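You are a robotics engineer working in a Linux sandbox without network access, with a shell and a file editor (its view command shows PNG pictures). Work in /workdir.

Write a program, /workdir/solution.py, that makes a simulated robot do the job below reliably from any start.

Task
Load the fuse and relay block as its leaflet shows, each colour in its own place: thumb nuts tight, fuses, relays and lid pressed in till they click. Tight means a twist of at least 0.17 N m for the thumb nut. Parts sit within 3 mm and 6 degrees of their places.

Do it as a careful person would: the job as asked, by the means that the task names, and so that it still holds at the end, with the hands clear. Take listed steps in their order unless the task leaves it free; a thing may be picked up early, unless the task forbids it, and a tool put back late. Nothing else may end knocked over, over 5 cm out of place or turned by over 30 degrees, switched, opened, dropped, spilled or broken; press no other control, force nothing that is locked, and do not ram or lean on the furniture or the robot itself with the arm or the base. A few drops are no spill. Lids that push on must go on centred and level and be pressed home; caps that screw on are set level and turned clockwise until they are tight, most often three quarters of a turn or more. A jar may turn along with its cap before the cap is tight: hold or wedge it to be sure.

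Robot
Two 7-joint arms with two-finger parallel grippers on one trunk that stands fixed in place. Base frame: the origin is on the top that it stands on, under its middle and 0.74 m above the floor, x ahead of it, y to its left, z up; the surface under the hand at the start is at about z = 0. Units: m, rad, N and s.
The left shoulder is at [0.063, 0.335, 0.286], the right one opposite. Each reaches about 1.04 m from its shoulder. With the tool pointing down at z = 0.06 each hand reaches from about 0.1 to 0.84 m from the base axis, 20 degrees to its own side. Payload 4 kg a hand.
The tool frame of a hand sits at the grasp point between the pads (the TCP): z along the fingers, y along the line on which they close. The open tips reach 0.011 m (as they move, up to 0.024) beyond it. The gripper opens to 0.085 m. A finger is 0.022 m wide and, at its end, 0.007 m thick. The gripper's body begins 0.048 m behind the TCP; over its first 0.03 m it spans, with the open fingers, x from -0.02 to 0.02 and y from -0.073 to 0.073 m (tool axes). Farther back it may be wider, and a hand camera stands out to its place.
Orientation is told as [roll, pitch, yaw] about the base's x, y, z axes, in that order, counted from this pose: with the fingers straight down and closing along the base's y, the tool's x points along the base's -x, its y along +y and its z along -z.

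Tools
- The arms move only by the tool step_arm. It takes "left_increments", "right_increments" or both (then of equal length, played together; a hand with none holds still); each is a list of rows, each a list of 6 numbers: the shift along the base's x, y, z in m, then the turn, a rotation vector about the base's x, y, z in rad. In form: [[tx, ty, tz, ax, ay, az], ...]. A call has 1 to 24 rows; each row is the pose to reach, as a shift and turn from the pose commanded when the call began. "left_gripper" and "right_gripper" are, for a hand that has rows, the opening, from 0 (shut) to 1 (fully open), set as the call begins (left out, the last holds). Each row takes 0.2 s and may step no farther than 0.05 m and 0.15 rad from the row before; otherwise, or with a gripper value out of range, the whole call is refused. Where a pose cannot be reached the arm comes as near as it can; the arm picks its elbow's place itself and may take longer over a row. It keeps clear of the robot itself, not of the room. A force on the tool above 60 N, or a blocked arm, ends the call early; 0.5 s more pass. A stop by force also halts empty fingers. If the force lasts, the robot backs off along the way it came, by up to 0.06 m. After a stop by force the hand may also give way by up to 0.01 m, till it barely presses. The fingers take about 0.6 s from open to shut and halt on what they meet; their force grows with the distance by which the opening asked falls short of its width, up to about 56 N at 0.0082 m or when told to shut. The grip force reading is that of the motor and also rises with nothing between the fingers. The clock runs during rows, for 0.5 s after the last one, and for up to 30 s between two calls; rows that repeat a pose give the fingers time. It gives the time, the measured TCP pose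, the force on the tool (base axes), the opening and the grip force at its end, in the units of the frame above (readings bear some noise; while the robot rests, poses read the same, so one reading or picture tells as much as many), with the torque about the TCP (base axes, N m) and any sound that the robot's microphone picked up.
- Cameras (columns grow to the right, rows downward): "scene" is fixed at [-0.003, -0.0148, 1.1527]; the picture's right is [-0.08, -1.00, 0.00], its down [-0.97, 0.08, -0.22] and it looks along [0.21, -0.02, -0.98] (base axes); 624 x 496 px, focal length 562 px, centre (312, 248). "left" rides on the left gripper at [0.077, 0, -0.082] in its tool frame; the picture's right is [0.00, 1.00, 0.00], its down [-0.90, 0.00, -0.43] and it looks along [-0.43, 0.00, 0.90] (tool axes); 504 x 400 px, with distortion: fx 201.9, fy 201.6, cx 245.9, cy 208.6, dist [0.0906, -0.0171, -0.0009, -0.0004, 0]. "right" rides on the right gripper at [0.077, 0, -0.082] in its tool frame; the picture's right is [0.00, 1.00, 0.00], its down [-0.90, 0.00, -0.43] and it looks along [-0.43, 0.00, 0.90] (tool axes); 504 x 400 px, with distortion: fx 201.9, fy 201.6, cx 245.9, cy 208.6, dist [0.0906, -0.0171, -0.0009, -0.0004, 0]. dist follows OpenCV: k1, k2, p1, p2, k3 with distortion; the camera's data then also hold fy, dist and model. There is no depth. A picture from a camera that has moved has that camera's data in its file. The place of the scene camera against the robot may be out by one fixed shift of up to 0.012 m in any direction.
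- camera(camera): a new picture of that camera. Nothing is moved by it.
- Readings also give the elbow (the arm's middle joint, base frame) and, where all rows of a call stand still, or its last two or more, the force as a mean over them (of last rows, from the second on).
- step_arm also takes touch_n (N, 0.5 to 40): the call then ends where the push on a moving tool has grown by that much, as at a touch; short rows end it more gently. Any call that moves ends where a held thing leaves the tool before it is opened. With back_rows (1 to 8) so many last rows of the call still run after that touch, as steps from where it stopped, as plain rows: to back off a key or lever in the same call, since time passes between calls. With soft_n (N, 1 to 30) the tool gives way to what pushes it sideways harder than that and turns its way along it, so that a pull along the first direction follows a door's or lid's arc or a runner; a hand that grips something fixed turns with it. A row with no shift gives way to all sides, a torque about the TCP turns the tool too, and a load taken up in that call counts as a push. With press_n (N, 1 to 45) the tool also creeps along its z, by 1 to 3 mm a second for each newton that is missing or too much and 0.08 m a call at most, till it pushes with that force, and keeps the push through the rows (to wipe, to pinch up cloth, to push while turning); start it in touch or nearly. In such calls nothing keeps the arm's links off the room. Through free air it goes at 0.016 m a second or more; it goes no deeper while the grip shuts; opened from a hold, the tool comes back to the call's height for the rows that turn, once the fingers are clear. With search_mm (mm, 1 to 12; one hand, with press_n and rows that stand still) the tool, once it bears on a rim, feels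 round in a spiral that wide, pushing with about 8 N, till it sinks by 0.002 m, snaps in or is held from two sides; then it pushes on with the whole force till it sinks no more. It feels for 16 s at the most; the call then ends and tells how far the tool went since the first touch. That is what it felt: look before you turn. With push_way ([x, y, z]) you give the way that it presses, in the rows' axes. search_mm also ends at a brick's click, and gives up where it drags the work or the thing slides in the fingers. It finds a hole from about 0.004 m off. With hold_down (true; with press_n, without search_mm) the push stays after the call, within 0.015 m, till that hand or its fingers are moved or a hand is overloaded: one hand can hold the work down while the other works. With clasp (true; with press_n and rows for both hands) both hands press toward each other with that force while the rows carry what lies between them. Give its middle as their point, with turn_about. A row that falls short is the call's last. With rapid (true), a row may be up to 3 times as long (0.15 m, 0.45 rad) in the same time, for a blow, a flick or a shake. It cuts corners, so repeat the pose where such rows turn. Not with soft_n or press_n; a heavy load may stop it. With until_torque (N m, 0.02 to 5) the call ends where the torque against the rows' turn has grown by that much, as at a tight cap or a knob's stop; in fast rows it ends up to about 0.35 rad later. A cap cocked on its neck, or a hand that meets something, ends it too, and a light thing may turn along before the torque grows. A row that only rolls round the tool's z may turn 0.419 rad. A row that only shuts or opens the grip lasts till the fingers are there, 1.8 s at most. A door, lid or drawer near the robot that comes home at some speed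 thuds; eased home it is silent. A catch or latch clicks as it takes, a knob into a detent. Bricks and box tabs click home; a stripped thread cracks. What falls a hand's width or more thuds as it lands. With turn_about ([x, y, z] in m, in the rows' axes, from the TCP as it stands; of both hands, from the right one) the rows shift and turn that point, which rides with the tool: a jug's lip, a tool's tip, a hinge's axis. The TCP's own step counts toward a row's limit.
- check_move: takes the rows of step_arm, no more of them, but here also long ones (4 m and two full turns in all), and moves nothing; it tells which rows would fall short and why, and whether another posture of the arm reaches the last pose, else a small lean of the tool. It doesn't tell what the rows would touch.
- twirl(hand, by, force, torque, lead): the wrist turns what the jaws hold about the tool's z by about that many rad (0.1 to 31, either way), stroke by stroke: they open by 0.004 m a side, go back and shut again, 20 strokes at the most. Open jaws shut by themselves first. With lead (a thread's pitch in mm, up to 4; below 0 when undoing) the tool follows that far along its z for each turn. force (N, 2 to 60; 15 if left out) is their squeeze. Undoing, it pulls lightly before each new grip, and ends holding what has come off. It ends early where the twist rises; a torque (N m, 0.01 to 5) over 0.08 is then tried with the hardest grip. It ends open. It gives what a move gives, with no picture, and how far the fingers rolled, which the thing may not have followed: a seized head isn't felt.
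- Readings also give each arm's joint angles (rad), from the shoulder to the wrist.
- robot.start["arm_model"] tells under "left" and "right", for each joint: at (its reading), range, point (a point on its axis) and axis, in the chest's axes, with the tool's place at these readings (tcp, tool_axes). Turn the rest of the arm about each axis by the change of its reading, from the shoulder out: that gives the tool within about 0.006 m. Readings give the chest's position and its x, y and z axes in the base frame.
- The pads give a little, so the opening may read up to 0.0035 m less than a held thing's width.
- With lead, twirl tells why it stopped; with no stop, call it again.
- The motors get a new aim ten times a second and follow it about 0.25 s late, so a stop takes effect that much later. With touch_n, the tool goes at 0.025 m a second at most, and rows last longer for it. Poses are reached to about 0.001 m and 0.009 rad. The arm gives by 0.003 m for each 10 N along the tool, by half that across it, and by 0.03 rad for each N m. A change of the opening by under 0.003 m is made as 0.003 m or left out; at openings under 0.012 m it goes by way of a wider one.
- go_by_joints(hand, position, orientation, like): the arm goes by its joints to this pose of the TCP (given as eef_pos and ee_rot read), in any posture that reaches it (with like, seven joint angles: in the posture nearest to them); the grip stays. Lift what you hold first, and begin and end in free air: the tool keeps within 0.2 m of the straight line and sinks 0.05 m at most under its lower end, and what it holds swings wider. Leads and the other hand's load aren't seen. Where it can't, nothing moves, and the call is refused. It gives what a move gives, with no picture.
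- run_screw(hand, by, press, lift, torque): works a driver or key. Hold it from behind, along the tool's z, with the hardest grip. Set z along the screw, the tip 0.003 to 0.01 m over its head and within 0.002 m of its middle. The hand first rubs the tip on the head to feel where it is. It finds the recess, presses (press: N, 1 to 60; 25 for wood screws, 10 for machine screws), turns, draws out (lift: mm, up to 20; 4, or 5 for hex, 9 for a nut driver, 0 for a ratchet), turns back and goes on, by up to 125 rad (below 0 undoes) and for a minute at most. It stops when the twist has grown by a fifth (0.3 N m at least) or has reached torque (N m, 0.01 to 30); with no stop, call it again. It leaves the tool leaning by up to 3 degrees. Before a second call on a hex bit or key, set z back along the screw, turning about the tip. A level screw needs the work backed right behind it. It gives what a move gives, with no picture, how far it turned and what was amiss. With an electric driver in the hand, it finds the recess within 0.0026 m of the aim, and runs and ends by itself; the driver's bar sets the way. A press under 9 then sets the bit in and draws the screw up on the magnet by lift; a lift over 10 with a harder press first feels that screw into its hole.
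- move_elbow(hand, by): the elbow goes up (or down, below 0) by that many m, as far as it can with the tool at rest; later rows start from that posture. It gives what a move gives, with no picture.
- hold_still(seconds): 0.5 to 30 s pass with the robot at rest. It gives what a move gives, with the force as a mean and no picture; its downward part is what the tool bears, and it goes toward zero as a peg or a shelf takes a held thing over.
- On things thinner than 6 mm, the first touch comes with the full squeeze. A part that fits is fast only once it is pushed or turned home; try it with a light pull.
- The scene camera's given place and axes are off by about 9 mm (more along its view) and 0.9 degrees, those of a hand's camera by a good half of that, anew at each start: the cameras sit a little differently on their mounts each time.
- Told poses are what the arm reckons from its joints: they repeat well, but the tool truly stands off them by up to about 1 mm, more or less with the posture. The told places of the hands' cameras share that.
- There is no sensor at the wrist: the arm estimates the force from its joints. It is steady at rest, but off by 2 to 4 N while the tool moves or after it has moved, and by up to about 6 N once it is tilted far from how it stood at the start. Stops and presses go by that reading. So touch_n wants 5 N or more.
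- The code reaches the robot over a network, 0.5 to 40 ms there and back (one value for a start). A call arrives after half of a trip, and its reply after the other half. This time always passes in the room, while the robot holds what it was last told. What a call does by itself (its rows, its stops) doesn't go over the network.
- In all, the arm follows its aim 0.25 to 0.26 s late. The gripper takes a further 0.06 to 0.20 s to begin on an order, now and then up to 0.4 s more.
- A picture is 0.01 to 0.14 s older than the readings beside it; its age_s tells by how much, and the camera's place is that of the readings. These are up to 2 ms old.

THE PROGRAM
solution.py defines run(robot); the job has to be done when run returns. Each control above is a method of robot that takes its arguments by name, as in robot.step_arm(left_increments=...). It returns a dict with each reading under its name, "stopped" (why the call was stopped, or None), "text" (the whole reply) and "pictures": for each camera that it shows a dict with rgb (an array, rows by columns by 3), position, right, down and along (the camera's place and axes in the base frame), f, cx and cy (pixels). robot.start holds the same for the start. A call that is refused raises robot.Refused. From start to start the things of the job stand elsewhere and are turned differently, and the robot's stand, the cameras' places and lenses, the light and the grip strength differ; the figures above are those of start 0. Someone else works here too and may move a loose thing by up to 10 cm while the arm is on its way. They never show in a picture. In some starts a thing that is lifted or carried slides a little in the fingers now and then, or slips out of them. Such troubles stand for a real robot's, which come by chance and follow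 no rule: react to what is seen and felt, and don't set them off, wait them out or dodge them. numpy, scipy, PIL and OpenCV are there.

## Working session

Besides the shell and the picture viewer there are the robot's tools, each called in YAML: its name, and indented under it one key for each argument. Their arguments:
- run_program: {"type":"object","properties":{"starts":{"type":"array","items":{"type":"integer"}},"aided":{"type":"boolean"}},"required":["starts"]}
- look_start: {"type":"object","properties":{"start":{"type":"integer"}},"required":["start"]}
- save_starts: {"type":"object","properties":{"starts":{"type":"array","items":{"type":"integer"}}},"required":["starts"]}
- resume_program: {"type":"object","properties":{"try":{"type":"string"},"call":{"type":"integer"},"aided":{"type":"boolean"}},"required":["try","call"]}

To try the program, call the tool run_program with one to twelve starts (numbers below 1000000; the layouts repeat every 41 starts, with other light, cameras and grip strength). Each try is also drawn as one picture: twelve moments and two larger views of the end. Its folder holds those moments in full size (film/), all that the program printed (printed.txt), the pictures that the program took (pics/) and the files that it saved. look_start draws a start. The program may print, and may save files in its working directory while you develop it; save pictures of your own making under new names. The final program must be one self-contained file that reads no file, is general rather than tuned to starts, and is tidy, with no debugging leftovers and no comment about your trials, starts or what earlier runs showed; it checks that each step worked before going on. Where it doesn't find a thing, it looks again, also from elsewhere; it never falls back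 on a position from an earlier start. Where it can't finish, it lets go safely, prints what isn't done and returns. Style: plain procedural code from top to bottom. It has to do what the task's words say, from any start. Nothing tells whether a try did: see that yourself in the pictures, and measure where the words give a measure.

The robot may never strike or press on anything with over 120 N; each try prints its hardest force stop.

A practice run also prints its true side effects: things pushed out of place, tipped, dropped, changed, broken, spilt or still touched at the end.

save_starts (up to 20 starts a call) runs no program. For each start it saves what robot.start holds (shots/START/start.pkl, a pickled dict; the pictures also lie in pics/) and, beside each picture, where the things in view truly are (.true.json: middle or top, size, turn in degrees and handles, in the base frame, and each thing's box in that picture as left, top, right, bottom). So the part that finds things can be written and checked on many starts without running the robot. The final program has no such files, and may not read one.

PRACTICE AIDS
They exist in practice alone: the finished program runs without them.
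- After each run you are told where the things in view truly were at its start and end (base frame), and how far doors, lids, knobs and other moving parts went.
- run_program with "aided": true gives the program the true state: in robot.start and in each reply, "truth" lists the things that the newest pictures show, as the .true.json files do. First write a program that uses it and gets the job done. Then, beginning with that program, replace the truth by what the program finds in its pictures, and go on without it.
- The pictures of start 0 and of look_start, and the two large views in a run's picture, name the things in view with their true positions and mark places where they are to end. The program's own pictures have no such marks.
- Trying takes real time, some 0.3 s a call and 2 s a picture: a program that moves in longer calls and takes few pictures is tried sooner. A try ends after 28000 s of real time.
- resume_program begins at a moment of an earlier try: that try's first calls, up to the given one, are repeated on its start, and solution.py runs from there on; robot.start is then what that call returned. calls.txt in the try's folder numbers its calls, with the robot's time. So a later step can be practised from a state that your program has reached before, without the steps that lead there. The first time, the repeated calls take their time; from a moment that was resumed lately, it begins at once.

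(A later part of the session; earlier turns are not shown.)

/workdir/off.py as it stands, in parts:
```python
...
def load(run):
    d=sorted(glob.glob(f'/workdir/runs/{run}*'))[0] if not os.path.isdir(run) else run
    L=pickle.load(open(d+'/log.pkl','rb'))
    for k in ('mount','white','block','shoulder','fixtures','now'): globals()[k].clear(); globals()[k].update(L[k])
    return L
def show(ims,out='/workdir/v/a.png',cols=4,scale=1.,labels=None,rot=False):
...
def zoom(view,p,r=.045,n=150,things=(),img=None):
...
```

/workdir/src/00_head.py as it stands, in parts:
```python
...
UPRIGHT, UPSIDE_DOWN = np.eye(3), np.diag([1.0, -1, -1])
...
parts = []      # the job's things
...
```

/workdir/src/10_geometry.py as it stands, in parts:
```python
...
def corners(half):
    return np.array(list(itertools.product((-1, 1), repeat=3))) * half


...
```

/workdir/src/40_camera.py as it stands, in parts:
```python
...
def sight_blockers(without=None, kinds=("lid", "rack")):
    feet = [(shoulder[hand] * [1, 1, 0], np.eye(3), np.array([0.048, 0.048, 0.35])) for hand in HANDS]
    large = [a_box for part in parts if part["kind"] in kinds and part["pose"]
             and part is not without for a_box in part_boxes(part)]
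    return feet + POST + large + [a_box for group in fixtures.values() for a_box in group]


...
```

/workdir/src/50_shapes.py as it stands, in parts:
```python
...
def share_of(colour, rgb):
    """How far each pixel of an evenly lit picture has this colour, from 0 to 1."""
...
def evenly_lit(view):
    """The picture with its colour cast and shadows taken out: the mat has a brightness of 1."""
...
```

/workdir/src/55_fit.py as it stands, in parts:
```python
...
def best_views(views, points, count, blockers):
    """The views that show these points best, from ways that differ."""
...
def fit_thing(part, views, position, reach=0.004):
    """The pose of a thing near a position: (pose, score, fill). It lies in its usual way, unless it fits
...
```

run_program:
  starts: [6,8,9,10,11,12,13,14,15,16,18,20]
  aided: true

```text
start 6: the program ran to its end; ended at 2200 s after 1401 calls; force stops 0; side effects: none; picture: runs/023_start6/film.png
truly, at the start (base frame, m): main fuse middle [0.38, 0.232, 0.007], turned -75.0 degrees; maxi fuse middle [0.186, -0.209, 0.005], turned 146.0 degrees; maxi fuse middle [0.482, -0.431, 0.005], turned 16.0 degrees; maxi fuse middle [0.164, -0.375, 0.005], turned -83.0 degrees; maxi fuse middle [0.189, -0.128, 0.005], turned -140.0 degrees; maxi fuse middle [0.434, -0.162, 0.005], turned 153.0 degrees; maxi fuse middle [0.126, -0.271, 0.005], turned -110.0 degrees; maxi fuse middle [0.444, 0.011, 0.005], turned -96.0 degrees; maxi fuse middle [0.391, -0.476, 0.005], turned -50.0 degrees; plug-in relay middle [0.178, -0.03, 0.011], turned 126.0 degrees; plug-in relay middle [0.576, -0.382, 0.011], turned 152.0 degrees; plug-in relay middle [0.375, -0.128, 0.011], turned -81.0 degrees; plug-in relay middle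 [0.577, -0.233, 0.011], turned -19.0 degrees; plug-in relay middle [0.615, -0.297, 0.011], turned 91.0 degrees; plug-in relay middle [0.456, -0.097, 0.011], turned 24.0 degrees; thumb nut middle [0.233, 0.24, 0.013], turned 178.0 degrees
truly, at the end (base frame, m): 
Not done: red thumb nut, green fuse, blue fuse, red fuse, yellow fuse, red fuse, green fuse, yellow fuse, blue fuse, black relay, purple relay, purple relay, teal relay, teal relay, black relay, grey lid

start 8: the program ran to its end; ended at 1648 s after 762 calls; force stops 0; side effects: none; picture: runs/023_start8/film.png
truly, at the start (base frame, m): main fuse middle [0.468, 0.031, 0.007], turned 167.0 degrees; maxi fuse middle [0.65, -0.382, 0.005], turned -110.0 degrees; maxi fuse middle [0.144, -0.287, 0.005], turned -112.0 degrees; maxi fuse middle [0.481, -0.163, 0.005], turned -59.0 degrees; maxi fuse middle [0.161, -0.052, 0.005], turned 177.0 degrees; maxi fuse middle [0.132, -0.208, 0.005], turned -58.0 degrees; maxi fuse middle [0.303, -0.466, 0.005], turned -30.0 degrees; maxi fuse middle [0.17, -0.108, 0.005], turned -167.0 degrees; maxi fuse middle [0.264, -0.185, 0.005], turned 156.0 degrees; plug-in relay middle [0.23, -0.513, 0.011], turned -93.0 degrees; plug-in relay middle [0.312, -0.52, 0.011], turned -95.0 degrees; plug-in relay middle [0.156, -0.389, 0.011], turned -66.0 degrees; plug-in relay middle [0.421, -0.179, 0.011], turned -139.0 degrees; plug-in relay middle [0.456, -0.093, 0.011], turned -168.0 degrees; plug-in relay middle [0.484, -0.48, 0.011], turned -133.0 degrees; thumb nut middle [0.274, 0.386, 0.013], turned 113.0 degrees
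truly, at the end (base frame, m): main fuse middle [0.378, 0.011, 0.059], turned -90.0 degrees; maxi fuse middle [0.32, 0.005, 0.042], turned 90.0 degrees; maxi fuse middle [0.32, 0.061, 0.042], turned -90.0 degrees; maxi fuse middle [0.32, -0.023, 0.041], turned 90.0 degrees; maxi fuse middle [0.32, 0.033, 0.042], turned 90.0 degrees; maxi fuse middle [0.274, 0.033, 0.042], turned -90.0 degrees; maxi fuse middle [0.274, -0.023, 0.042], turned 90.0 degrees; maxi fuse middle [0.274, 0.061, 0.041], turned -90.0 degrees; maxi fuse middle [0.274, 0.005, 0.042], turned -90.0 degrees; plug-in relay middle [0.276, -0.08, 0.046], turned -90.0 degrees; plug-in relay middle [0.276, -0.13, 0.046], turned -90.0 degrees; plug-in relay middle [0.325, -0.08, 0.046], turned -90.0 degrees; plug-in relay middle [0.325, -0.13, 0.046], turned -90.0 degrees; plug-in relay middle [0.374, -0.08, 0.046], turned -90.0 degrees; plug-in relay middle [0.374, -0.13, 0.046], turned 90.0 degrees; thumb nut middle [0.377, -0.014, 0.066], turned 125.0 degrees
The block is loaded and its lid is on.

start 9: the program ran to its end; ended at 2215 s after 1351 calls; force stops 0; side effects: none; picture: runs/023_start9/film.png
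truly, at the start (base frame, m): main fuse middle [0.153, 0.197, 0.007], turned -95.0 degrees; maxi fuse middle [0.325, -0.289, 0.005], turned -4.0 degrees; maxi fuse middle [0.47, 0.004, 0.005], turned 114.0 degrees; maxi fuse middle [0.098, 0.051, 0.005], turned -84.0 degrees; maxi fuse middle [0.453, 0.171, 0.005], turned -131.0 degrees; maxi fuse middle [0.221, -0.023, 0.005], turned 132.0 degrees; maxi fuse middle [0.195, -0.096, 0.005], turned 26.0 degrees; maxi fuse middle [0.166, 0.083, 0.005], turned 129.0 degrees; maxi fuse middle [0.16, -0.042, 0.005], turned -166.0 degrees; plug-in relay middle [0.101, 0.157, 0.011], turned 7.0 degrees; plug-in relay middle [0.142, -0.25, 0.011], turned 158.0 degrees; plug-in relay middle [0.403, 0.005, 0.011], turned -167.0 degrees; plug-in relay middle [0.64, -0.132, 0.011], turned -85.0 degrees; plug-in relay middle [0.236, -0.307, 0.011], turned 176.0 degrees; plug-in relay middle [0.567, -0.14, 0.011], turned -173.0 degrees; thumb nut middle [0.168, 0.276, 0.013], turned 8.0 degrees
truly, at the end (base frame, m): main fuse middle [0.376, 0.211, 0.059], turned -90.0 degrees; maxi fuse middle [0.325, -0.289, 0.005], turned -4.0 degrees; maxi fuse middle [0.47, 0.004, 0.005], turned 114.0 degrees; maxi fuse middle [0.098, 0.051, 0.005], turned -84.0 degrees; maxi fuse middle [0.453, 0.171, 0.005], turned -131.0 degrees; maxi fuse middle [0.221, -0.023, 0.005], turned 132.0 degrees; maxi fuse middle [0.195, -0.096, 0.005], turned 26.0 degrees; maxi fuse middle [0.166, 0.083, 0.005], turned 129.0 degrees; maxi fuse middle [0.16, -0.042, 0.005], turned -166.0 degrees; plug-in relay middle [0.101, 0.157, 0.011], turned 7.0 degrees; plug-in relay middle [0.142, -0.25, 0.011], turned 158.0 degrees; plug-in relay middle [0.403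, 0.005, 0.011], turned -167.0 degrees; plug-in relay middle [0.64, -0.132, 0.011], turned -85.0 degrees; plug-in relay middle [0.236, -0.307, 0.011], turned 176.0 degrees; plug-in relay middle [0.567, -0.14, 0.011], turned -173.0 degrees; thumb nut middle [0.377, 0.237, 0.067], turned -24.0 degrees
Not done: red thumb nut, green fuse, blue fuse, red fuse, yellow fuse, red fuse, green fuse, yellow fuse, blue fuse, black relay, purple relay, purple relay, teal relay, teal relay, black relay, grey lid

start 10: the program ran to its end; ended at 1813 s after 810 calls; force stops 0; side effects: none; picture: runs/023_start10/film.png
truly, at the start (base frame, m): main fuse middle [0.128, 0.198, 0.007], turned 4.0 degrees; maxi fuse middle [0.559, -0.106, 0.005], turned -156.0 degrees; maxi fuse middle [0.156, -0.067, 0.005], turned -20.0 degrees; maxi fuse middle [0.494, 0.004, 0.005], turned 15.0 degrees; maxi fuse middle [0.218, 0.005, 0.005], turned 28.0 degrees; maxi fuse middle [0.131, -0.223, 0.005], turned -76.0 degrees; maxi fuse middle [0.385, -0.281, 0.005], turned 141.0 degrees; maxi fuse middle [0.31, -0.272, 0.005], turned 110.0 degrees; maxi fuse middle [0.243, -0.293, 0.005], turned 46.0 degrees; plug-in relay middle [0.455, -0.303, 0.011], turned 123.0 degrees; plug-in relay middle [0.479, 0.096, 0.011], turned -115.0 degrees; plug-in relay middle [0.43, 0.026, 0.011], turned -146.0 degrees; plug-in relay middle [0.183, 0.142, 0.011], turned -56.0 degrees; plug-in relay middle [0.638, -0.125, 0.011], turned -11.0 degrees; plug-in relay middle [0.527, -0.174, 0.011], turned -66.0 degrees; thumb nut middle [0.43, 0.169, 0.013], turned -150.0 degrees
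truly, at the end (base frame, m): main fuse middle [0.378, 0.211, 0.059], turned -90.0 degrees; maxi fuse middle [0.274, 0.261, 0.041], turned -90.0 degrees; maxi fuse middle [0.274, 0.233, 0.041], turned -90.0 degrees; maxi fuse middle [0.274, 0.205, 0.042], turned -90.0 degrees; maxi fuse middle [0.274, 0.177, 0.042], turned -90.0 degrees; maxi fuse middle [0.32, 0.261, 0.041], turned -90.0 degrees; maxi fuse middle [0.32, 0.233, 0.041], turned -90.0 degrees; maxi fuse middle [0.32, 0.205, 0.042], turned -90.0 degrees; maxi fuse middle [0.32, 0.177, 0.042], turned -90.0 degrees; plug-in relay middle [0.325, 0.07, 0.046], turned -90.0 degrees; plug-in relay middle [0.276, 0.07, 0.046], turned -90.0 degrees; plug-in relay middle [0.325, 0.12, 0.046], turned -90.0 degrees; plug-in relay middle [0.276, 0.12, 0.046], turned -90.0 degrees; plug-in relay middle [0.374, 0.12, 0.046], turned 90.0 degrees; plug-in relay middle [0.374, 0.07, 0.046], turned -90.0 degrees; thumb nut middle [0.377, 0.237, 0.066], turned 74.0 degrees
The block is loaded and its lid is on.

start 11: the program ran to its end; ended at 1731 s after 807 calls; force stops 1, the hardest at 60 N; side effects: none; picture: runs/023_start11/film.png
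truly, at the start (base frame, m): main fuse middle [0.171, 0.503, 0.007], turned 85.0 degrees; maxi fuse middle [0.571, -0.256, 0.005], turned -70.0 degrees; maxi fuse middle [0.569, -0.183, 0.005], turned 16.0 degrees; maxi fuse middle [0.193, 0.157, 0.005], turned -54.0 degrees; maxi fuse middle [0.222, -0.279, 0.005], turned -76.0 degrees; maxi fuse middle [0.322, -0.124, 0.005], turned 131.0 degrees; maxi fuse middle [0.271, -0.39, 0.005], turned 43.0 degrees; maxi fuse middle [0.168, -0.215, 0.005], turned -9.0 degrees; plug-in relay middle [0.479, 0.002, 0.011], turned 27.0 degrees; plug-in relay middle [0.155, -0.047, 0.011], turned -46.0 degrees; plug-in relay middle [0.424, -0.424, 0.011], turned -84.0 degrees; plug-in relay middle [0.461, -0.094, 0.011], turned 155.0 degrees; plug-in relay middle [0.494, -0.39, 0.011], turned -131.0 degrees; thumb nut middle [0.159, 0.252, 0.013], turned -59.0 degrees; thumb nut middle [0.308, 0.286, 0.013], turned -143.0 degrees; fuse block lid middle [0.361, 0.45, 0.036], turned 92.0 degrees
truly, at the end (base frame, m): main fuse middle [0.377, 0.112, 0.059], turned 90.0 degrees; maxi fuse middle [0.274, 0.161, 0.041], turned -90.0 degrees; maxi fuse middle [0.32, 0.161, 0.042], turned -90.0 degrees; maxi fuse middle [0.32, 0.077, 0.042], turned 90.0 degrees; maxi fuse middle [0.274, 0.077, 0.042], turned -90.0 degrees; maxi fuse middle [0.274, 0.133, 0.042], turned -90.0 degrees; maxi fuse middle [0.32, 0.133, 0.041], turned 90.0 degrees; maxi fuse middle [0.32, 0.105, 0.041], turned -90.0 degrees; maxi fuse middle [0.274, 0.105, 0.042], turned -90.0 degrees; plug-in relay middle [0.276, 0.02, 0.046], turned -90.0 degrees; plug-in relay middle [0.276, -0.03, 0.046], turned -90.0 degrees; plug-in relay middle [0.325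, 0.02, 0.047], turned -90.0 degrees; plug-in relay middle [0.325, -0.03, 0.046], turned -90.0 degrees; plug-in relay middle [0.374, 0.02, 0.046], turned -90.0 degrees; plug-in relay middle [0.374, -0.03, 0.046], turned 90.0 degrees; thumb nut middle [0.377, 0.086, 0.066], turned -56.0 degrees
The block is loaded and its lid is on.

start 12: the program ran to its end; ended at 1653 s after 769 calls; force stops 0; side effects: none; picture: runs/023_start12/film.png
truly, at the start (base frame, m): main fuse middle [0.317, 0.362, 0.007], turned -128.0 degrees; maxi fuse middle [0.198, 0.047, 0.005], turned 36.0 degrees; maxi fuse middle [0.469, 0.085, 0.005], turned -176.0 degrees; maxi fuse middle [0.162, 0.156, 0.005], turned -127.0 degrees; maxi fuse middle [0.636, -0.106, 0.005], turned -32.0 degrees; maxi fuse middle [0.223, -0.062, 0.005], turned -126.0 degrees; maxi fuse middle [0.361, -0.305, 0.005], turned 2.0 degrees; maxi fuse middle [0.17, -0.032, 0.005], turned 29.0 degrees; maxi fuse middle [0.57, -0.132, 0.005], turned 10.0 degrees; plug-in relay middle [0.477, 0.174, 0.011], turned 38.0 degrees; plug-in relay middle [0.3, -0.309, 0.011], turned -59.0 degrees; plug-in relay middle [0.156, -0.316, 0.011], turned -170.0 degrees; plug-in relay middle [0.094, -0.179, 0.011], turned 121.0 degrees; plug-in relay middle [0.621, -0.182, 0.011], turned 98.0 degrees; plug-in relay middle [0.479, -0.308, 0.011], turned -54.0 degrees; thumb nut middle [0.141, 0.278, 0.013], turned -34.0 degrees
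truly, at the end (base frame, m): main fuse middle [0.377, 0.211, 0.059], turned -91.0 degrees; maxi fuse middle [0.274, 0.261, 0.042], turned -90.0 degrees; maxi fuse middle [0.32, 0.261, 0.042], turned -90.0 degrees; maxi fuse middle [0.32, 0.177, 0.042], turned -90.0 degrees; maxi fuse middle [0.274, 0.177, 0.042], turned -90.0 degrees; maxi fuse middle [0.274, 0.233, 0.042], turned -90.0 degrees; maxi fuse middle [0.32, 0.233, 0.041], turned -90.0 degrees; maxi fuse middle [0.32, 0.205, 0.042], turned -90.0 degrees; maxi fuse middle [0.273, 0.205, 0.041], turned -90.0 degrees; plug-in relay middle [0.276, 0.121, 0.046], turned -90.0 degrees; plug-in relay middle [0.374, 0.12, 0.046], turned -90.0 degrees; plug-in relay middle [0.325, 0.12, 0.046], turned -90.0 degrees; plug-in relay middle [0.325, 0.07, 0.046], turned -90.0 degrees; plug-in relay middle [0.276, 0.07, 0.046], turned -90.0 degrees; plug-in relay middle [0.374, 0.07, 0.046], turned -90.0 degrees; thumb nut middle [0.377, 0.186, 0.066], turned -125.0 degrees
The block is loaded and its lid is on.

start 13: the program ran to its end; ended at 1793 s after 822 calls; force stops 0; side effects: none; picture: runs/023_start13/film.png
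truly, at the start (base frame, m): main fuse middle [0.467, 0.218, 0.007], turned 164.0 degrees; maxi fuse middle [0.187, 0.113, 0.005], turned -63.0 degrees; maxi fuse middle [0.389, -0.278, 0.005], turned -11.0 degrees; maxi fuse middle [0.424, -0.011, 0.005], turned -165.0 degrees; maxi fuse middle [0.489, 0.139, 0.005], turned 71.0 degrees; maxi fuse middle [0.183, 0.048, 0.005], turned -67.0 degrees; maxi fuse middle [0.19, -0.069, 0.005], turned 34.0 degrees; maxi fuse middle [0.181, 0.25, 0.005], turned 8.0 degrees; maxi fuse middle [0.459, -0.343, 0.005], turned 14.0 degrees; plug-in relay middle [0.128, -0.031, 0.011], turned -87.0 degrees; plug-in relay middle [0.087, -0.112, 0.011], turned 52.0 degrees; plug-in relay middle [0.445, 0.068, 0.011], turned 76.0 degrees; plug-in relay middle [0.627, -0.108, 0.011], turned 114.0 degrees; plug-in relay middle [0.335, -0.332, 0.011], turned 119.0 degrees; plug-in relay middle [0.168, -0.249, 0.011], turned -155.0 degrees; thumb nut middle [0.247, 0.453, 0.013], turned -106.0 degrees
truly, at the end (base frame, m): main fuse middle [0.377, 0.212, 0.059], turned 90.0 degrees; maxi fuse middle [0.274, 0.261, 0.041], turned -90.0 degrees; maxi fuse middle [0.32, 0.261, 0.042], turned -90.0 degrees; maxi fuse middle [0.32, 0.177, 0.042], turned -90.0 degrees; maxi fuse middle [0.32, 0.233, 0.042], turned -90.0 degrees; maxi fuse middle [0.274, 0.233, 0.041], turned -90.0 degrees; maxi fuse middle [0.274, 0.177, 0.041], turned -90.0 degrees; maxi fuse middle [0.32, 0.205, 0.042], turned -90.0 degrees; maxi fuse middle [0.274, 0.205, 0.042], turned -90.0 degrees; plug-in relay middle [0.276, 0.12, 0.046], turned -90.0 degrees; plug-in relay middle [0.374, 0.12, 0.046], turned -90.0 degrees; plug-in relay middle [0.374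, 0.07, 0.046], turned -90.0 degrees; plug-in relay middle [0.325, 0.07, 0.046], turned -90.0 degrees; plug-in relay middle [0.276, 0.07, 0.046], turned -90.0 degrees; plug-in relay middle [0.325, 0.12, 0.046], turned -90.0 degrees; thumb nut middle [0.377, 0.186, 0.066], turned 134.0 degrees
The block is loaded and its lid is on.

start 14: the program ran to its end; ended at 1612 s after 718 calls; force stops 0; side effects: none; picture: runs/023_start14/film.png
truly, at the start (base frame, m): main fuse middle [0.13, 0.138, 0.007], turned -144.0 degrees; maxi fuse middle [0.461, -0.034, 0.005], turned 58.0 degrees; maxi fuse middle [0.59, -0.226, 0.005], turned -165.0 degrees; maxi fuse middle [0.438, 0.222, 0.005], turned -85.0 degrees; maxi fuse middle [0.187, -0.199, 0.005], turned -166.0 degrees; maxi fuse middle [0.148, -0.278, 0.005], turned -8.0 degrees; maxi fuse middle [0.169, 0.007, 0.005], turned -38.0 degrees; maxi fuse middle [0.176, -0.352, 0.005], turned 1.0 degrees; maxi fuse middle [0.208, -0.11, 0.005], turned -16.0 degrees; plug-in relay middle [0.106, -0.162, 0.011], turned 46.0 degrees; plug-in relay middle [0.5, -0.373, 0.011], turned -108.0 degrees; plug-in relay middle [0.23, -0.428, 0.011], turned -158.0 degrees; plug-in relay middle [0.485, -0.107, 0.011], turned 166.0 degrees; plug-in relay middle [0.466, 0.044, 0.011], turned 53.0 degrees; plug-in relay middle [0.319, -0.411, 0.011], turned 20.0 degrees; thumb nut middle [0.432, 0.14, 0.013], turned -117.0 degrees
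truly, at the end (base frame, m): main fuse middle [0.377, 0.11, 0.059], turned 90.0 degrees; maxi fuse middle [0.274, 0.161, 0.041], turned -90.0 degrees; maxi fuse middle [0.274, 0.133, 0.042], turned -90.0 degrees; maxi fuse middle [0.274, 0.105, 0.042], turned -90.0 degrees; maxi fuse middle [0.274, 0.077, 0.042], turned -90.0 degrees; maxi fuse middle [0.32, 0.161, 0.042], turned -90.0 degrees; maxi fuse middle [0.32, 0.133, 0.042], turned -90.0 degrees; maxi fuse middle [0.32, 0.105, 0.042], turned -90.0 degrees; maxi fuse middle [0.32, 0.077, 0.042], turned -90.0 degrees; plug-in relay middle [0.325, -0.03, 0.046], turned -90.0 degrees; plug-in relay middle [0.374, 0.02, 0.046], turned -90.0 degrees; plug-in relay middle [0.325, 0.02, 0.046], turned -90.0 degrees; plug-in relay middle [0.276, 0.02, 0.046], turned -90.0 degrees; plug-in relay middle [0.276, -0.03, 0.046], turned -90.0 degrees; plug-in relay middle [0.374, -0.03, 0.046], turned -90.0 degrees; thumb nut middle [0.377, 0.086, 0.066], turned 98.0 degrees
The block is loaded and its lid is on.

start 15: the program ran to its end; ended at 1284 s after 906 calls; force stops 58, the hardest at 97 N; side effects: none; picture: runs/023_start15/film.png
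truly, at the start (base frame, m): main fuse middle [0.16, 0.396, 0.007], turned -27.0 degrees; maxi fuse middle [0.453, 0.049, 0.005], turned 88.0 degrees; maxi fuse middle [0.165, -0.041, 0.005], turned -118.0 degrees; maxi fuse middle [0.086, -0.152, 0.005], turned 18.0 degrees; maxi fuse middle [0.456, -0.011, 0.005], turned 7.0 degrees; maxi fuse middle [0.189, -0.273, 0.005], turned 105.0 degrees; maxi fuse middle [0.178, -0.192, 0.005], turned -51.0 degrees; maxi fuse middle [0.156, 0.248, 0.005], turned 85.0 degrees; plug-in relay middle [0.473, -0.306, 0.011], turned 118.0 degrees; plug-in relay middle [0.594, -0.137, 0.011], turned 87.0 degrees; plug-in relay middle [0.417, -0.285, 0.011], turned -95.0 degrees; plug-in relay middle [0.462, 0.176, 0.011], turned 80.0 degrees; plug-in relay middle [0.251, -0.325, 0.011], turned 170.0 degrees; plug-in relay middle [0.527, -0.142, 0.011], turned 130.0 degrees; thumb nut middle [0.455, 0.256, 0.013], turned -27.0 degrees; thumb nut middle [0.131, 0.565, 0.013], turned -97.0 degrees
truly, at the end (base frame, m): main fuse middle [0.377, 0.21, 0.059], turned -90.0 degrees; maxi fuse middle [0.117, 0.073, 0.005], turned 116.0 degrees; maxi fuse middle [0.453, 0.049, 0.005], turned 88.0 degrees; maxi fuse middle [0.165, -0.041, 0.005], turned -118.0 degrees; maxi fuse middle [0.086, -0.152, 0.005], turned 18.0 degrees; maxi fuse middle [0.456, -0.011, 0.005], turned 7.0 degrees; maxi fuse middle [0.189, -0.273, 0.005], turned 105.0 degrees; maxi fuse middle [0.178, -0.192, 0.005], turned -51.0 degrees; maxi fuse middle [0.156, 0.248, 0.005], turned 85.0 degrees; plug-in relay middle [0.473, -0.306, 0.011], turned 118.0 degrees; plug-in relay middle [0.594, -0.137, 0.011], turned 87.0 degrees; plug-in relay middle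 [0.417, -0.285, 0.011], turned -95.0 degrees; plug-in relay middle [0.462, 0.176, 0.011], turned 80.0 degrees; plug-in relay middle [0.251, -0.325, 0.011], turned 170.0 degrees; plug-in relay middle [0.527, -0.142, 0.011], turned 130.0 degrees; thumb nut middle [0.377, 0.236, 0.069], turned -59.0 degrees
Not done: red thumb nut, red thumb nut, green fuse, blue fuse, red fuse, yellow fuse, red fuse, green fuse, yellow fuse, blue fuse, black relay, purple relay, purple relay, teal relay, teal relay, black relay, grey lid

start 16: the program ran to its end; ended at 1823 s after 842 calls; force stops 0; side effects: none; picture: runs/023_start16/film.png
truly, at the start (base frame, m): main fuse middle [0.469, 0.279, 0.007], turned 96.0 degrees; maxi fuse middle [0.08, -0.154, 0.005], turned 63.0 degrees; maxi fuse middle [0.213, -0.151, 0.005], turned -170.0 degrees; maxi fuse middle [0.232, -0.056, 0.005], turned -25.0 degrees; maxi fuse middle [0.13, 0.184, 0.005], turned 2.0 degrees; maxi fuse middle [0.64, -0.102, 0.005], turned -64.0 degrees; maxi fuse middle [0.156, 0.028, 0.005], turned -10.0 degrees; maxi fuse middle [0.163, 0.237, 0.005], turned 151.0 degrees; maxi fuse middle [0.112, -0.059, 0.005], turned -176.0 degrees; plug-in relay middle [0.426, 0.015, 0.011], turned 153.0 degrees; plug-in relay middle [0.378, -0.328, 0.011], turned 134.0 degrees; plug-in relay middle [0.478, -0.304, 0.011], turned 71.0 degrees; plug-in relay middle [0.119, -0.226, 0.011], turned -11.0 degrees; plug-in relay middle [0.53, -0.25, 0.011], turned -137.0 degrees; plug-in relay middle [0.471, 0.167, 0.011], turned 115.0 degrees; thumb nut middle [0.239, 0.497, 0.013], turned 101.0 degrees
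truly, at the end (base frame, m): main fuse middle [0.376, 0.211, 0.059], turned -90.0 degrees; maxi fuse middle [0.32, 0.205, 0.041], turned -90.0 degrees; maxi fuse middle [0.274, 0.233, 0.041], turned 90.0 degrees; maxi fuse middle [0.274, 0.205, 0.042], turned -90.0 degrees; maxi fuse middle [0.32, 0.233, 0.042], turned -90.0 degrees; maxi fuse middle [0.32, 0.261, 0.041], turned -90.0 degrees; maxi fuse middle [0.274, 0.177, 0.042], turned -90.0 degrees; maxi fuse middle [0.274, 0.261, 0.042], turned -90.0 degrees; maxi fuse middle [0.32, 0.177, 0.042], turned -90.0 degrees; plug-in relay middle [0.325, 0.07, 0.046], turned -90.0 degrees; plug-in relay middle [0.374, 0.12, 0.046], turned 90.0 degrees; plug-in relay middle [0.374, 0.07, 0.046], turned 90.0 degrees; plug-in relay middle [0.276, 0.12, 0.046], turned -90.0 degrees; plug-in relay middle [0.276, 0.07, 0.046], turned 90.0 degrees; plug-in relay middle [0.325, 0.12, 0.046], turned -90.0 degrees; thumb nut middle [0.377, 0.236, 0.066], turned 99.0 degrees
The block is loaded and its lid is on.

start 18: the program ran to its end; ended at 1610 s after 846 calls; force stops 0; side effects: none; picture: runs/023_start18/film.png
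truly, at the start (base frame, m): main fuse middle [0.395, 0.239, 0.007], turned -2.0 degrees; maxi fuse middle [0.306, -0.454, 0.005], turned -19.0 degrees; maxi fuse middle [0.305, -0.132, 0.006], turned -165.0 degrees; maxi fuse middle [0.493, -0.167, 0.005], turned -170.0 degrees; maxi fuse middle [0.463, -0.005, 0.005], turned -28.0 degrees; maxi fuse middle [0.547, -0.35, 0.005], turned 155.0 degrees; maxi fuse middle [0.196, -0.003, 0.005], turned 118.0 degrees; maxi fuse middle [0.441, -0.119, 0.005], turned 95.0 degrees; maxi fuse middle [0.193, -0.387, 0.005], turned -65.0 degrees; plug-in relay middle [0.467, 0.074, 0.011], turned -29.0 degrees; plug-in relay middle [0.463, -0.072, 0.011], turned 62.0 degrees; plug-in relay middle [0.356, -0.135, 0.013], turned -108.0 degrees; plug-in relay middle [0.093, -0.234, 0.011], turned -48.0 degrees; plug-in relay middle [0.616, -0.286, 0.011], turned -161.0 degrees; plug-in relay middle [0.435, -0.173, 0.011], turned -33.0 degrees; thumb nut middle [0.187, 0.376, 0.013], turned -110.0 degrees
truly, at the end (base frame, m): main fuse middle [0.376, 0.061, 0.059], turned 90.0 degrees; maxi fuse middle [0.274, 0.111, 0.042], turned 90.0 degrees; maxi fuse middle [0.32, 0.111, 0.042], turned -90.0 degrees; maxi fuse middle [0.493, -0.167, 0.005], turned -170.0 degrees; maxi fuse middle [0.32, 0.083, 0.042], turned -90.0 degrees; maxi fuse middle [0.217, 0.171, 0.005], turned -120.0 degrees; maxi fuse middle [0.196, -0.003, 0.005], turned 118.0 degrees; maxi fuse middle [0.32, 0.055, 0.041], turned 90.0 degrees; maxi fuse middle [0.32, 0.027, 0.041], turned 90.0 degrees; plug-in relay middle [0.467, 0.074, 0.011], turned -29.0 degrees; plug-in relay middle [0.463, -0.072, 0.011], turned 62.0 degrees; plug-in relay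 middle [0.096, -0.107, 0.011], turned -27.0 degrees; plug-in relay middle [0.093, -0.234, 0.011], turned -48.0 degrees; plug-in relay middle [0.616, -0.286, 0.011], turned -161.0 degrees; plug-in relay middle [0.435, -0.173, 0.011], turned -33.0 degrees; thumb nut middle [0.377, 0.036, 0.066], turned 52.0 degrees
Not done: green fuse, yellow fuse, blue fuse, black relay, purple relay, purple relay, teal relay, teal relay, black relay, grey lid

start 20: the program ran to its end; ended at 2525 s after 1297 calls; force stops 0; side effects: none; picture: runs/023_start20/film.png
truly, at the start (base frame, m): main fuse middle [0.203, 0.382, 0.007], turned -101.0 degrees; maxi fuse middle [0.374, -0.183, 0.007], turned 0.0 degrees; maxi fuse middle [0.556, -0.105, 0.005], turned 79.0 degrees; maxi fuse middle [0.211, -0.132, 0.005], turned -175.0 degrees; maxi fuse middle [0.478, 0.182, 0.005], turned 141.0 degrees; maxi fuse middle [0.687, -0.117, 0.005], turned -40.0 degrees; maxi fuse middle [0.187, -0.219, 0.005], turned 35.0 degrees; maxi fuse middle [0.148, -0.099, 0.005], turned 130.0 degrees; plug-in relay middle [0.171, 0.004, 0.011], turned 125.0 degrees; plug-in relay middle [0.11, -0.162, 0.011], turned 140.0 degrees; plug-in relay middle [0.456, -0.273, 0.011], turned 39.0 degrees; plug-in relay middle [0.41, 0.02, 0.011], turned 21.0 degrees; plug-in relay middle [0.23, -0.287, 0.011], turned -145.0 degrees; plug-in relay middle [0.327, 0.004, 0.015], turned -113.0 degrees; thumb nut middle [0.196, 0.619, 0.013], turned -85.0 degrees; thumb nut middle [0.221, 0.463, 0.013], turned -39.0 degrees
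truly, at the end (base frame, m): main fuse middle [0.376, 0.211, 0.059], turned 90.0 degrees; maxi fuse middle [0.274, 0.261, 0.042], turned -90.0 degrees; maxi fuse middle [0.274, 0.233, 0.042], turned -90.0 degrees; maxi fuse middle [0.274, 0.205, 0.042], turned -90.0 degrees; maxi fuse middle [0.32, 0.233, 0.042], turned -90.0 degrees; maxi fuse middle [0.32, 0.261, 0.042], turned -90.0 degrees; maxi fuse middle [0.274, 0.177, 0.042], turned -90.0 degrees; maxi fuse middle [0.32, 0.205, 0.042], turned -90.0 degrees; maxi fuse middle [0.32, 0.177, 0.041], turned -90.0 degrees; plug-in relay middle [0.276, 0.12, 0.046], turned -90.0 degrees; plug-in relay middle [0.374, 0.12, 0.046], turned -90.0 degrees; plug-in relay middle [0.374, 0.07, 0.046], turned -90.0 degrees; plug-in relay middle [0.325, 0.07, 0.046], turned -90.0 degrees; plug-in relay middle [0.276, 0.07, 0.046], turned -90.0 degrees; plug-in relay middle [0.325, 0.12, 0.046], turned -90.0 degrees; thumb nut middle [0.377, 0.236, 0.066], turned 43.0 degrees
The block is loaded and its lid is on.
```

```bash
cd /workdir; for s in 6 9; do echo "#### $s"; sed -n '/== red thumb/,$p' runs/023_start$s/trace.txt | cut -c1-170 | head -60; done
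```

```text
#### 6
[213 c136] == red thumb nut [52.4, 77.0]
[213 c136]   take right direct [232.5, 239.4, 12.5] up[0.0, 0.0, 1.0] v2.1 w25 gap8 tilt0
[225 c142]     refit [-1.3, 2.3, 0.0] 0.0deg fill 0.69 true-bel [1.8, -1.7, 0.5] tilt 0 yaw 178.0
[233 c148]       step p [344.3, 133.2, 123.5] F [0.2, -0.8, 0.0] w 0.0 | stopped in row 7 (right hand): the held thing left the tool
[233 c148]    !travel failed right [0.376, 0.088, 0.14] stopped in row 7 (right hand): the held thing left the tool; the commanded pose is now the measured one [0.52, 0.9
[233 c148]   !lost red thumb nut [344.3, 133.2, 123.5] True
[332 c218]   looked for red thumb nut None None None
[332 c218]   take left direct [437.8, 99.1, 12.5] up[0.0, 0.0, 1.0] v2.1 w25 gap8 tilt0
[343 c221]     refit [-0.2, -0.3, 0.0] 0.0deg fill 0.72 
[352 c227]     held: seen [0, 0, 0] 0mrad 
[359 c230]     in [-1.0, -1.6, 0.9]
[359 c232]       twirl 12.008 [377.2, 86.1, 98.2] None [0.04, -0.08, 0.02]
[407 c234]       twirl 12.008 [377.2, 86.8, 95.8] None [0.08, -0.19, -0.07]
[466 c236]       twirl 12.008 [377.2, 86.1, 93.4] None [0.09, -0.26, 0.1]
[514 c238]       twirl 1.239 [377.4, 86.4, 93.4] the twist at the wrist rose to the torque asked for [0.05, -0.3, -0.01]
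[538 c240]       twirl 0.017 [376.8, 86.2, 93.2] the twist at the wrist rose to the torque asked for [0.06, -0.19, 0.02]
[549 c240]     tight True p [376.8, 86.2, 93.2] F [0.2, 0.5, 0.4] w 35.6 | fingers rolled: 0.017 strokes: 2 stopped: the twist at the wrist rose to the torque asked for
[551 c242] == red thumb nut [52.4, 26.0]
[629 c301]   looked for red thumb nut None None None
[708 c355]   looked for red thumb nut None None None
[782 c410]   looked for red thumb nut None None None
[821 c435]     unwind left [-1.44, 0.36, -0.91, 1.48, 0.28, 1.44, -0.27] [-0.84, 0.23, -0.04, 1.45, 0.01, 1.46, -0.01]
[862 c466]   looked for red thumb nut None None None
[937 c522]     unwind right [-0.13, 0.3, 0.92, 1.52, -0.24, 1.43, 0.27] [-0.82, 0.24, -0.02, 1.44, 0.0, 1.47, 0.0]
[938 c524]   looked for red thumb nut None None None
[1011 c577]   looked for red thumb nut None None None
[1052 c605]     unwind left [-1.62, 0.58, -1.4, 1.48, 0.57, 1.56, -0.56] [-0.84, 0.24, -0.04, 1.44, 0.01, 1.46, -0.0]
[1113 c644]   closer [191.4, -211.4, 12.5] up[0.0, 0.0, -1.0] 
[1113 c644]   looked for red thumb nut [191.4, -211.4, 12.5] up[0.0, 0.0, -1.0] None 
[1113 c644]   take left stage [191.4, -211.4, 12.5] up[0.0, 0.0, -1.0] v1.0 w25 gap8 tilt15
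[1122 c648]     refit [-1.0, 2.0, 0.0] 0.0deg fill 0.43 
[1127 c651]   !lost red thumb nut [186.3, -205.3, 29.5] True
[1128 c652]   !take failed
[1216 c719]   looked for red thumb nut None None None
[1296 c772]   looked for red thumb nut None None None
[1345 c800]     unwind left [-1.52, 0.43, -1.1, 1.48, 0.39, 1.47, -0.38] [-0.83, 0.24, -0.05, 1.44, 0.01, 1.47, -0.01]
[1387 c832]     unwind right [-0.12, 0.31, 0.95, 1.53, -0.26, 1.44, 0.29] [-0.81, 0.24, 0.0, 1.44, -0.0, 1.47, 0.01]
[1408 c845]   closer [196.8, -210.2, 15.2] up[-0.13, -0.21, -0.97] 
[1408 c845]   looked for red thumb nut [196.8, -210.2, 15.2] up[-0.13, -0.21, -0.97] None 
[1408 c845]   take left stage [196.8, -210.2, 15.2] up[-0.13, -0.21, -0.97] v0.6 w25 gap8 tilt54
[1413 c848]     refit [-2.1, -0.8, 0.0] 0.0deg fill 0.68 
[1418 c851]   !lost red thumb nut [199.1, -197.4, 31.1] True
[1419 c852]   !take failed
[1508 c918]   looked for red thumb nut None None None
[1588 c973]   looked for red thumb nut None None None
[1664 c1025]   looked for red thumb nut None None None
[1732 c1072]   looked for red thumb nut None None None
[1804 c1124]   looked for red thumb nut None None None
[1889 c1182]     unwind right [0.08, 0.44, 1.33, 1.53, -0.43, 1.5, 0.46] [-0.81, 0.24, -0.02, 1.44, 0.0, 1.46, -0.0]
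[1890 c1184]   looked for red thumb nut None None None
[1930 c1212]     unwind left [-1.53, 0.44, -1.13, 1.47, 0.4, 1.48, -0.4] [-0.83, 0.24, -0.04, 1.44, 0.01, 1.46, -0.01]
[1970 c1240]   looked for red thumb nut None None None
[2050 c1295]   looked for red thumb nut None None None
[2127 c1349]   looked for red thumb nut None None None
[2200 c1401]   looked for red thumb nut None None None
[2200 c1401] !! FAILED
[2200 c1401] cpu 187.9456
#### 9
[221 c142] == red thumb nut [52.4, 77.0]
[221 c142]   take right stage [167.3, 275.6, 12.5] up[0.0, 0.0, 1.0] v4.1 w25 gap8 tilt15
[226 c145]     refit [-0.1, 1.0, 0.0] 0.0deg fill 0.67 true-bel [-59.1, 249.4, 0.5] tilt 0 yaw -111.0
[235 c151]       step p [226.4, 204.7, 126.7] F [0.1, -0.6, -0.2] w 0.0 | heard: thud stopped in row 5 (right hand): the held thing left the tool
[235 c151]    !travel failed right [0.453, 0.236, 0.074] stopped in row 5 (right hand): the held thing left the tool; the commanded pose is now the measured one [0.98, 0.
[235 c151]   !lost red thumb nut [226.4, 204.7, 126.7] True
[236 c152]     set down True [453.2, 240.6, 12.5] None
[347 c222]   looked for red thumb nut None None None
[347 c222]   take left stage [107.4, 524.9, 12.5] up[0.0, 0.0, 1.0] v3.9 w25 gap8 tilt15
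[357 c225]     refit [1.0, 0.2, 0.0] 0.0deg fill 0.68 true-bel [-0.4, 0.9, 0.5] tilt 0 yaw -111.0
[372 c235]     refit [-0.2, 0.1, 0.0] 0.0deg fill 0.69 true-bel [1.7, 0.6, 0.5] tilt 0 yaw 166.0
[372 c235]     set down True [412.5, 320.3, 12.5] [-0.2, 0.1, 0.0]
[372 c235]   take left direct [412.3, 320.4, 12.5] up[0.0, 0.0, 1.0] v2.1 w25 gap8 tilt0
[373 c238]     refit [0.3, 0.3, 0.0] 0.0deg fill 0.67 true-bel [1.3, 0.4, 0.5] tilt 0 yaw 166.0
[386 c245]     held: seen [0, 0, 0] 0mrad true-bel [-0.3, 0.2, 0.2] tilt 1 yaw -13.0
[392 c248]     in [1.4, -0.5, 1.2]
[393 c250]       twirl 12.008 [376.3, 237.2, 99.0] None [-0.23, 0.11, -0.14]
[450 c252]       twirl 12.008 [376.4, 237.5, 95.0] None [0.02, 0.12, -0.24]
[509 c254]       twirl 12.008 [375.8, 238.0, 94.9] None [-0.33, 0.16, -0.41]
[558 c256]       twirl 1.274 [376.7, 236.8, 92.7] the twist at the wrist rose to the torque asked for [-0.19, 0.21, -0.16]
[582 c258]       twirl 0.017 [376.6, 236.9, 93.9] the twist at the wrist rose to the torque asked for [-0.32, 0.14, -0.33]
[593 c258]     tight True p [376.6, 236.9, 93.9] F [-0.2, 2.1, -0.6] w 35.5 | fingers rolled: 0.017 strokes: 2 stopped: the twist at the wrist rose to the torque asked fo
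[595 c260] == red thumb nut [52.4, 26.0]
[684 c319]   looked for red thumb nut None None None
[762 c373]   looked for red thumb nut None None None
[821 c411]     unwind left [-1.43, 0.37, -0.9, 1.48, 0.28, 1.44, -0.28] [-0.83, 0.23, -0.03, 1.45, 0.01, 1.46, 0.0]
[844 c431]   looked for red thumb nut None None None
[924 c485]     unwind right [-0.07, 0.32, 1.02, 1.53, -0.28, 1.44, 0.3] [-0.82, 0.24, -0.02, 1.44, 0.0, 1.46, -0.0]
[925 c487]   looked for red thumb nut None None None
[1007 c544]   looked for red thumb nut None None None
[1091 c598]   looked for red thumb nut None None None
[1162 c646]   looked for red thumb nut None None None
[1241 c699]   looked for red thumb nut None None None
[1311 c750]   looked for red thumb nut None None None
[1382 c801]   looked for red thumb nut None None None
[1468 c858]   looked for red thumb nut None None None
[1535 c910]   looked for red thumb nut None None None
[1626 c966]   looked for red thumb nut None None None
[1706 c1019]   looked for red thumb nut None None None
[1783 c1072]   looked for red thumb nut None None None
[1871 c1131]     unwind right [0.04, 0.4, 1.25, 1.53, -0.39, 1.48, 0.42] [-0.83, 0.24, -0.02, 1.44, 0.0, 1.46, -0.0]
[1872 c1133]   looked for red thumb nut None None None
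[1961 c1188]   looked for red thumb nut None None None
[2049 c1242]   looked for red thumb nut None None None
[2127 c1298]   looked for red thumb nut None None None
[2215 c1351]   looked for red thumb nut None None None
[2215 c1351] !! FAILED
[2215 c1351] cpu 174.4042
```

```bash
cd /workdir; cat > t26.py <<'EOF'
exec(open('off.py').read())
for run in sys.argv[1:]:
    L=load(run); o={}
    for v in L['views']:
        for t in v.get('truth') or []:
            if t['name']=='thumb nut': o.setdefault((tuple(t['centre']),t['tilt']),[]).append(round(v['time']))
    print(run,[(k,v[0],v[-1]) for k,v in o.items()])
EOF
python3 t26.py runs/023_start6 runs/023_start9; ls runs/023_start6/film; python3 - <<'EOF'
import cv2,glob,numpy as np
ims=[cv2.imread(sorted(glob.glob(f'/workdir/runs/023_start{s}/film/*'))[k]) for s in (6,9) for k in (2,11)]
print([i.shape for i in ims])
cv2.imwrite('/workdir/v/a.png',np.vstack([np.hstack(ims[:2]),np.hstack(ims[2:])]))
EOF
```

```text
runs/023_start6 [(((0.233, 0.24, 0.013), 0), 12, 225)]
runs/023_start9 [(((0.168, 0.276, 0.013), 0), 12, 205), (((0.108, 0.526, 0.013), 0), 26, 357), (((0.165, 0.28, 0.013), 180), 243, 2090), (((0.414, 0.321, 0.013), 0), 372, 373), (((0.377, 0.237, 0.067), 0), 610, 2208)]
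00_0s.png
01_45s.png
02_107s.png
03_170s.png
04_269s.png
05_513s.png
06_800s.png
07_1044s.png
08_1297s.png
09_1522s.png
10_1878s.png
11_2200s.png
[(400, 640, 3), (400, 640, 3), (400, 640, 3), (400, 640, 3)]
```

View /workdir/v/a.png

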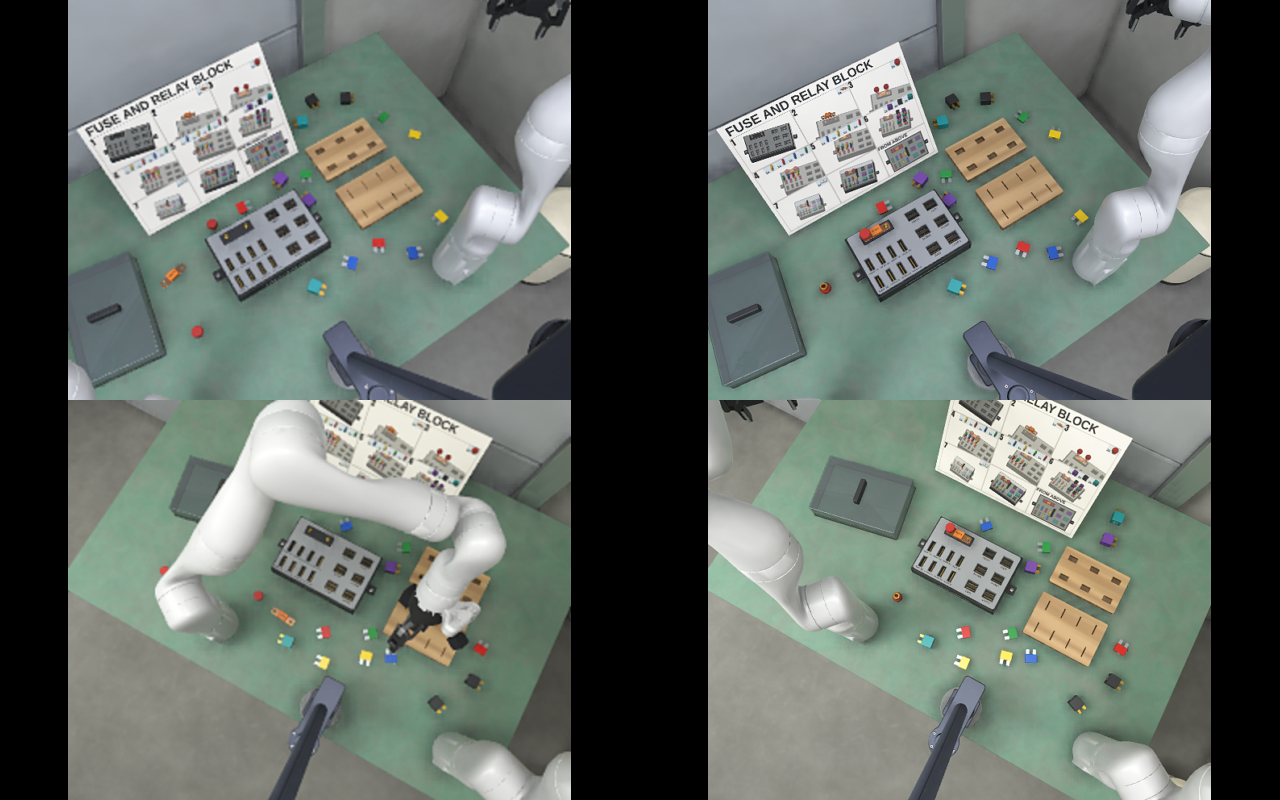

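```bash
cd /workdir; cat > t27.py <<'EOF'
exec(open('off.py').read())
L=load('runs/023_start9'); p=np.array([.165,.280,.0125])
V=[v for v in L['views'] if 236<v['time']<440]; parts[:]=V[0]['state']['parts']
B=best_views(V,p+corners(np.array([.01,.01,.002])),6,sight_blockers())
pose=(p,UPSIDE_DOWN)
ims=[zoom(v,p,.03,180) for v in B]+[zoom(v,p,.03,180,[('thumb nut',pose)]) for v in B]
for c in('red','brass'): ims+=[zoom(v,p,.03,180,img=(share_of(c,evenly_lit(v))*255).astype(np.uint8)) for v in B]
show(ims,cols=6)
print(fit_thing(dict(kind='thumb nut',colour='red',dropped=True),V,p))
L=load('runs/023_start6'); print([(q['colour'],q['kind'],q['pose'] and q['pose'][0].round(3).tolist()) for q in L['snaps'][0][1]['parts'] if q['colour']=='red'])
EOF
python3 t27.py; for s in 15 ; do echo "#### $s"; sed -n '/== red thumb/,$p' runs/023_start$s/trace.txt | cut -c1-200 | head -40; done
```

```text
((array([0.17, 0.28, 0.01]), array([[-0.79, -0.62,  0.  ],
       [ 0.62, -0.79,  0.  ],
       [ 0.  ,  0.  ,  1.  ]])), np.float64(-0.00019225267554636642), np.float64(-0.19177969616892854))
[('red', 'thumb nut', [0.232, 0.239, 0.012]), ('red', 'thumb nut', [0.438, 0.099, 0.012]), ('red', 'fuse', [0.442, 0.012, 0.005]), ('red', 'fuse', [0.184, -0.208, 0.004])]
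#### 15
[250 c160] == red thumb nut [52.4, 77.0]
[250 c160]   take left direct [455.2, 255.5, 12.5] up[0.0, 0.0, 1.0] v2.1 w25 gap8 tilt0
[261 c166]     refit [-0.6, 1.1, 0.0] 0.0deg fill 0.65 true-bel [0.4, -0.7, 0.5] tilt 0 yaw -27.0
[271 c172]     held: seen [0, 0, 0] 0mrad true-bel [-0.2, -1.3, -0.3] tilt 0 yaw -116.0
[277 c175]     in [-0.4, 0.5, 0.8]
[278 c177]       twirl 4.363 [376.6, 238.1, 107.9] the grip shut on nothing [0.09, 0.18, 0.01]
[301 c177]   !not tight p [376.6, 238.1, 107.9] F [1.2, -0.2, 1.2] w 0.0 | fingers rolled: 4.363 strokes: 2 stopped: the grip shut on nothing
[303 c179]   !lost red thumb nut [378.2, 236.9, 66.5] True
[330 c199]   closer [377.2, 238.2, 64.5] up[0.0, 0.0, 1.0] true-bel [-0.2, -2.2, 6.5] tilt 0 yaw -1.0
[330 c199]   looked for red thumb nut [377.2, 238.2, 64.5] up[0.0, 0.0, 1.0] None true-bel [-0.2, -2.2, 6.5] tilt 0 yaw -1.0
[330 c199]   take left stage [377.2, 238.2, 64.5] up[0.0, 0.0, 1.0] v4.4 w25 gap8 tilt0
[337 c202]     refit [-0.2, -4.4, 0.0] 0.0deg fill 0.55 true-bel [0.0, 2.2, 6.5] tilt 0 yaw -1.0
[344 c206]       step p [377.2, 234.7, 93.4] F [1.7, -0.9, 2.4] w 24.0 | stopped in row 3 (left hand): the force on the tool passed its limit at 60 N (the readings are from after the stop)
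[347 c208]       step p [375.3, 238.1, 92.6] F [2.8, -3.6, 2.4] w 24.3 | stopped in row 17 (left hand): the force on the tool passed its limit at 63 N (the readings are from after the stop)
[347 c208]    !travel failed left [0.376, 0.32, 0.071] stopped in row 17 (left hand): the force on the tool passed its limit at 63 N (the readings are from after the stop); the commanded pose is now t
[347 c208]     set down False [376.4, 320.3, 12.5] None
[347 c208]   !put aside
[349 c210]       step p [374.8, 238.0, 99.3] F [0.2, -2.7, 5.9] w 24.3 | stopped in row 2 (left hand): the force on the tool passed its limit at 72 N (the readings are from after the stop)
[349 c210]    !travel failed left [0.456, 0.24, 0.071] stopped in row 2 (left hand): the force on the tool passed its limit at 72 N (the readings are from after the stop); the commanded pose is now th
[349 c210]     set down False [455.8, 239.7, 12.5] None
[350 c212]       step p [383.4, 237.4, 94.5] F [8.9, -0.2, -2.9] w 24.0 | stopped in row 3 (left hand): the arm was blocked
[350 c212]    !travel failed left [0.456, 0.24, 0.071] stopped in row 3 (left hand): the arm was blocked; the commanded pose is now the measured one [-0.11, 0.59, -0.47, 1.95, 0.22, 0.88, -0.52]
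[350 c212]     set down False [455.8, 239.7, 12.5] None
[353 c214]       step p [381.8, 235.4, 93.3] F [0.5, -0.7, 1.2] w 25.5 | stopped in row 12 (left hand): the arm was blocked
[353 c214]    !travel failed left [0.456, 0.279, 0.071] stopped in row 12 (left hand): the arm was blocked; the commanded pose is now the measured one [-0.3, 0.62, -0.71, 2.01, 0.38, 0.82, 0.34]
[353 c214]     set down False [456.1, 279.7, 12.5] None
[355 c216]       step p [382.6, 236.1, 92.7] F [0.8, -2.7, 0.8] w 26.1 | stopped in row 3 (left hand): the arm was blocked
[355 c216]    !travel failed left [0.456, 0.28, 0.071] stopped in row 3 (left hand): the arm was blocked; the commanded pose is now the measured one [-0.29, 0.62, -0.65, 1.99, 0.29, 0.83, 0.38]
[355 c216]     set down False [456.1, 279.7, 12.5] None
[358 c218]       step p [407.3, 290.9, 89.0] F [1.4, -2.0, 2.5] w 0.0 | stopped in row 16 (left hand): the held thing left the tool
[358 c218]    !travel failed left [0.416, 0.32, 0.071] stopped in row 16 (left hand): the held thing left the tool; the commanded pose is now the measured one [0.06, 0.48, -0.01, 2.07, -0.07, 0.65, -1
[358 c218]   !lost red thumb nut [407.3, 290.9, 89.0] True
[359 c219]     set down True [416.4, 320.0, 12.5] None
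[385 c239]   closer [361.4, 180.3, 62.2] up[0.65, -0.2, -0.73] true-bel [15.6, 55.7, 8.8] tilt 0 yaw -84.0
[385 c239]   looked for red thumb nut [361.4, 180.3, 62.2] up[0.65, -0.2, -0.73] None true-bel [15.6, 55.7, 8.8] tilt 0 yaw -84.0
[385 c239]   take left stage [361.4, 180.3, 62.2] up[0.65, -0.2, -0.73] v0.5 w25 gap8 tilt63
[391 c242]     refit [-12.1, -8.3, 0.0] 3.6deg fill 0.54 true-bel [27.7, 63.9, 8.8] tilt 0 yaw -84.0
[391 c242]   !lost red thumb nut [361.4, 180.3, 62.2] False
[391 c242]   !take failed
[416 c262]   closer [376.2, 237.8, 64.5] up[0.0, 0.0, 1.0] true-bel [0.8, -1.8, 6.5] tilt 0 yaw -84.0
```

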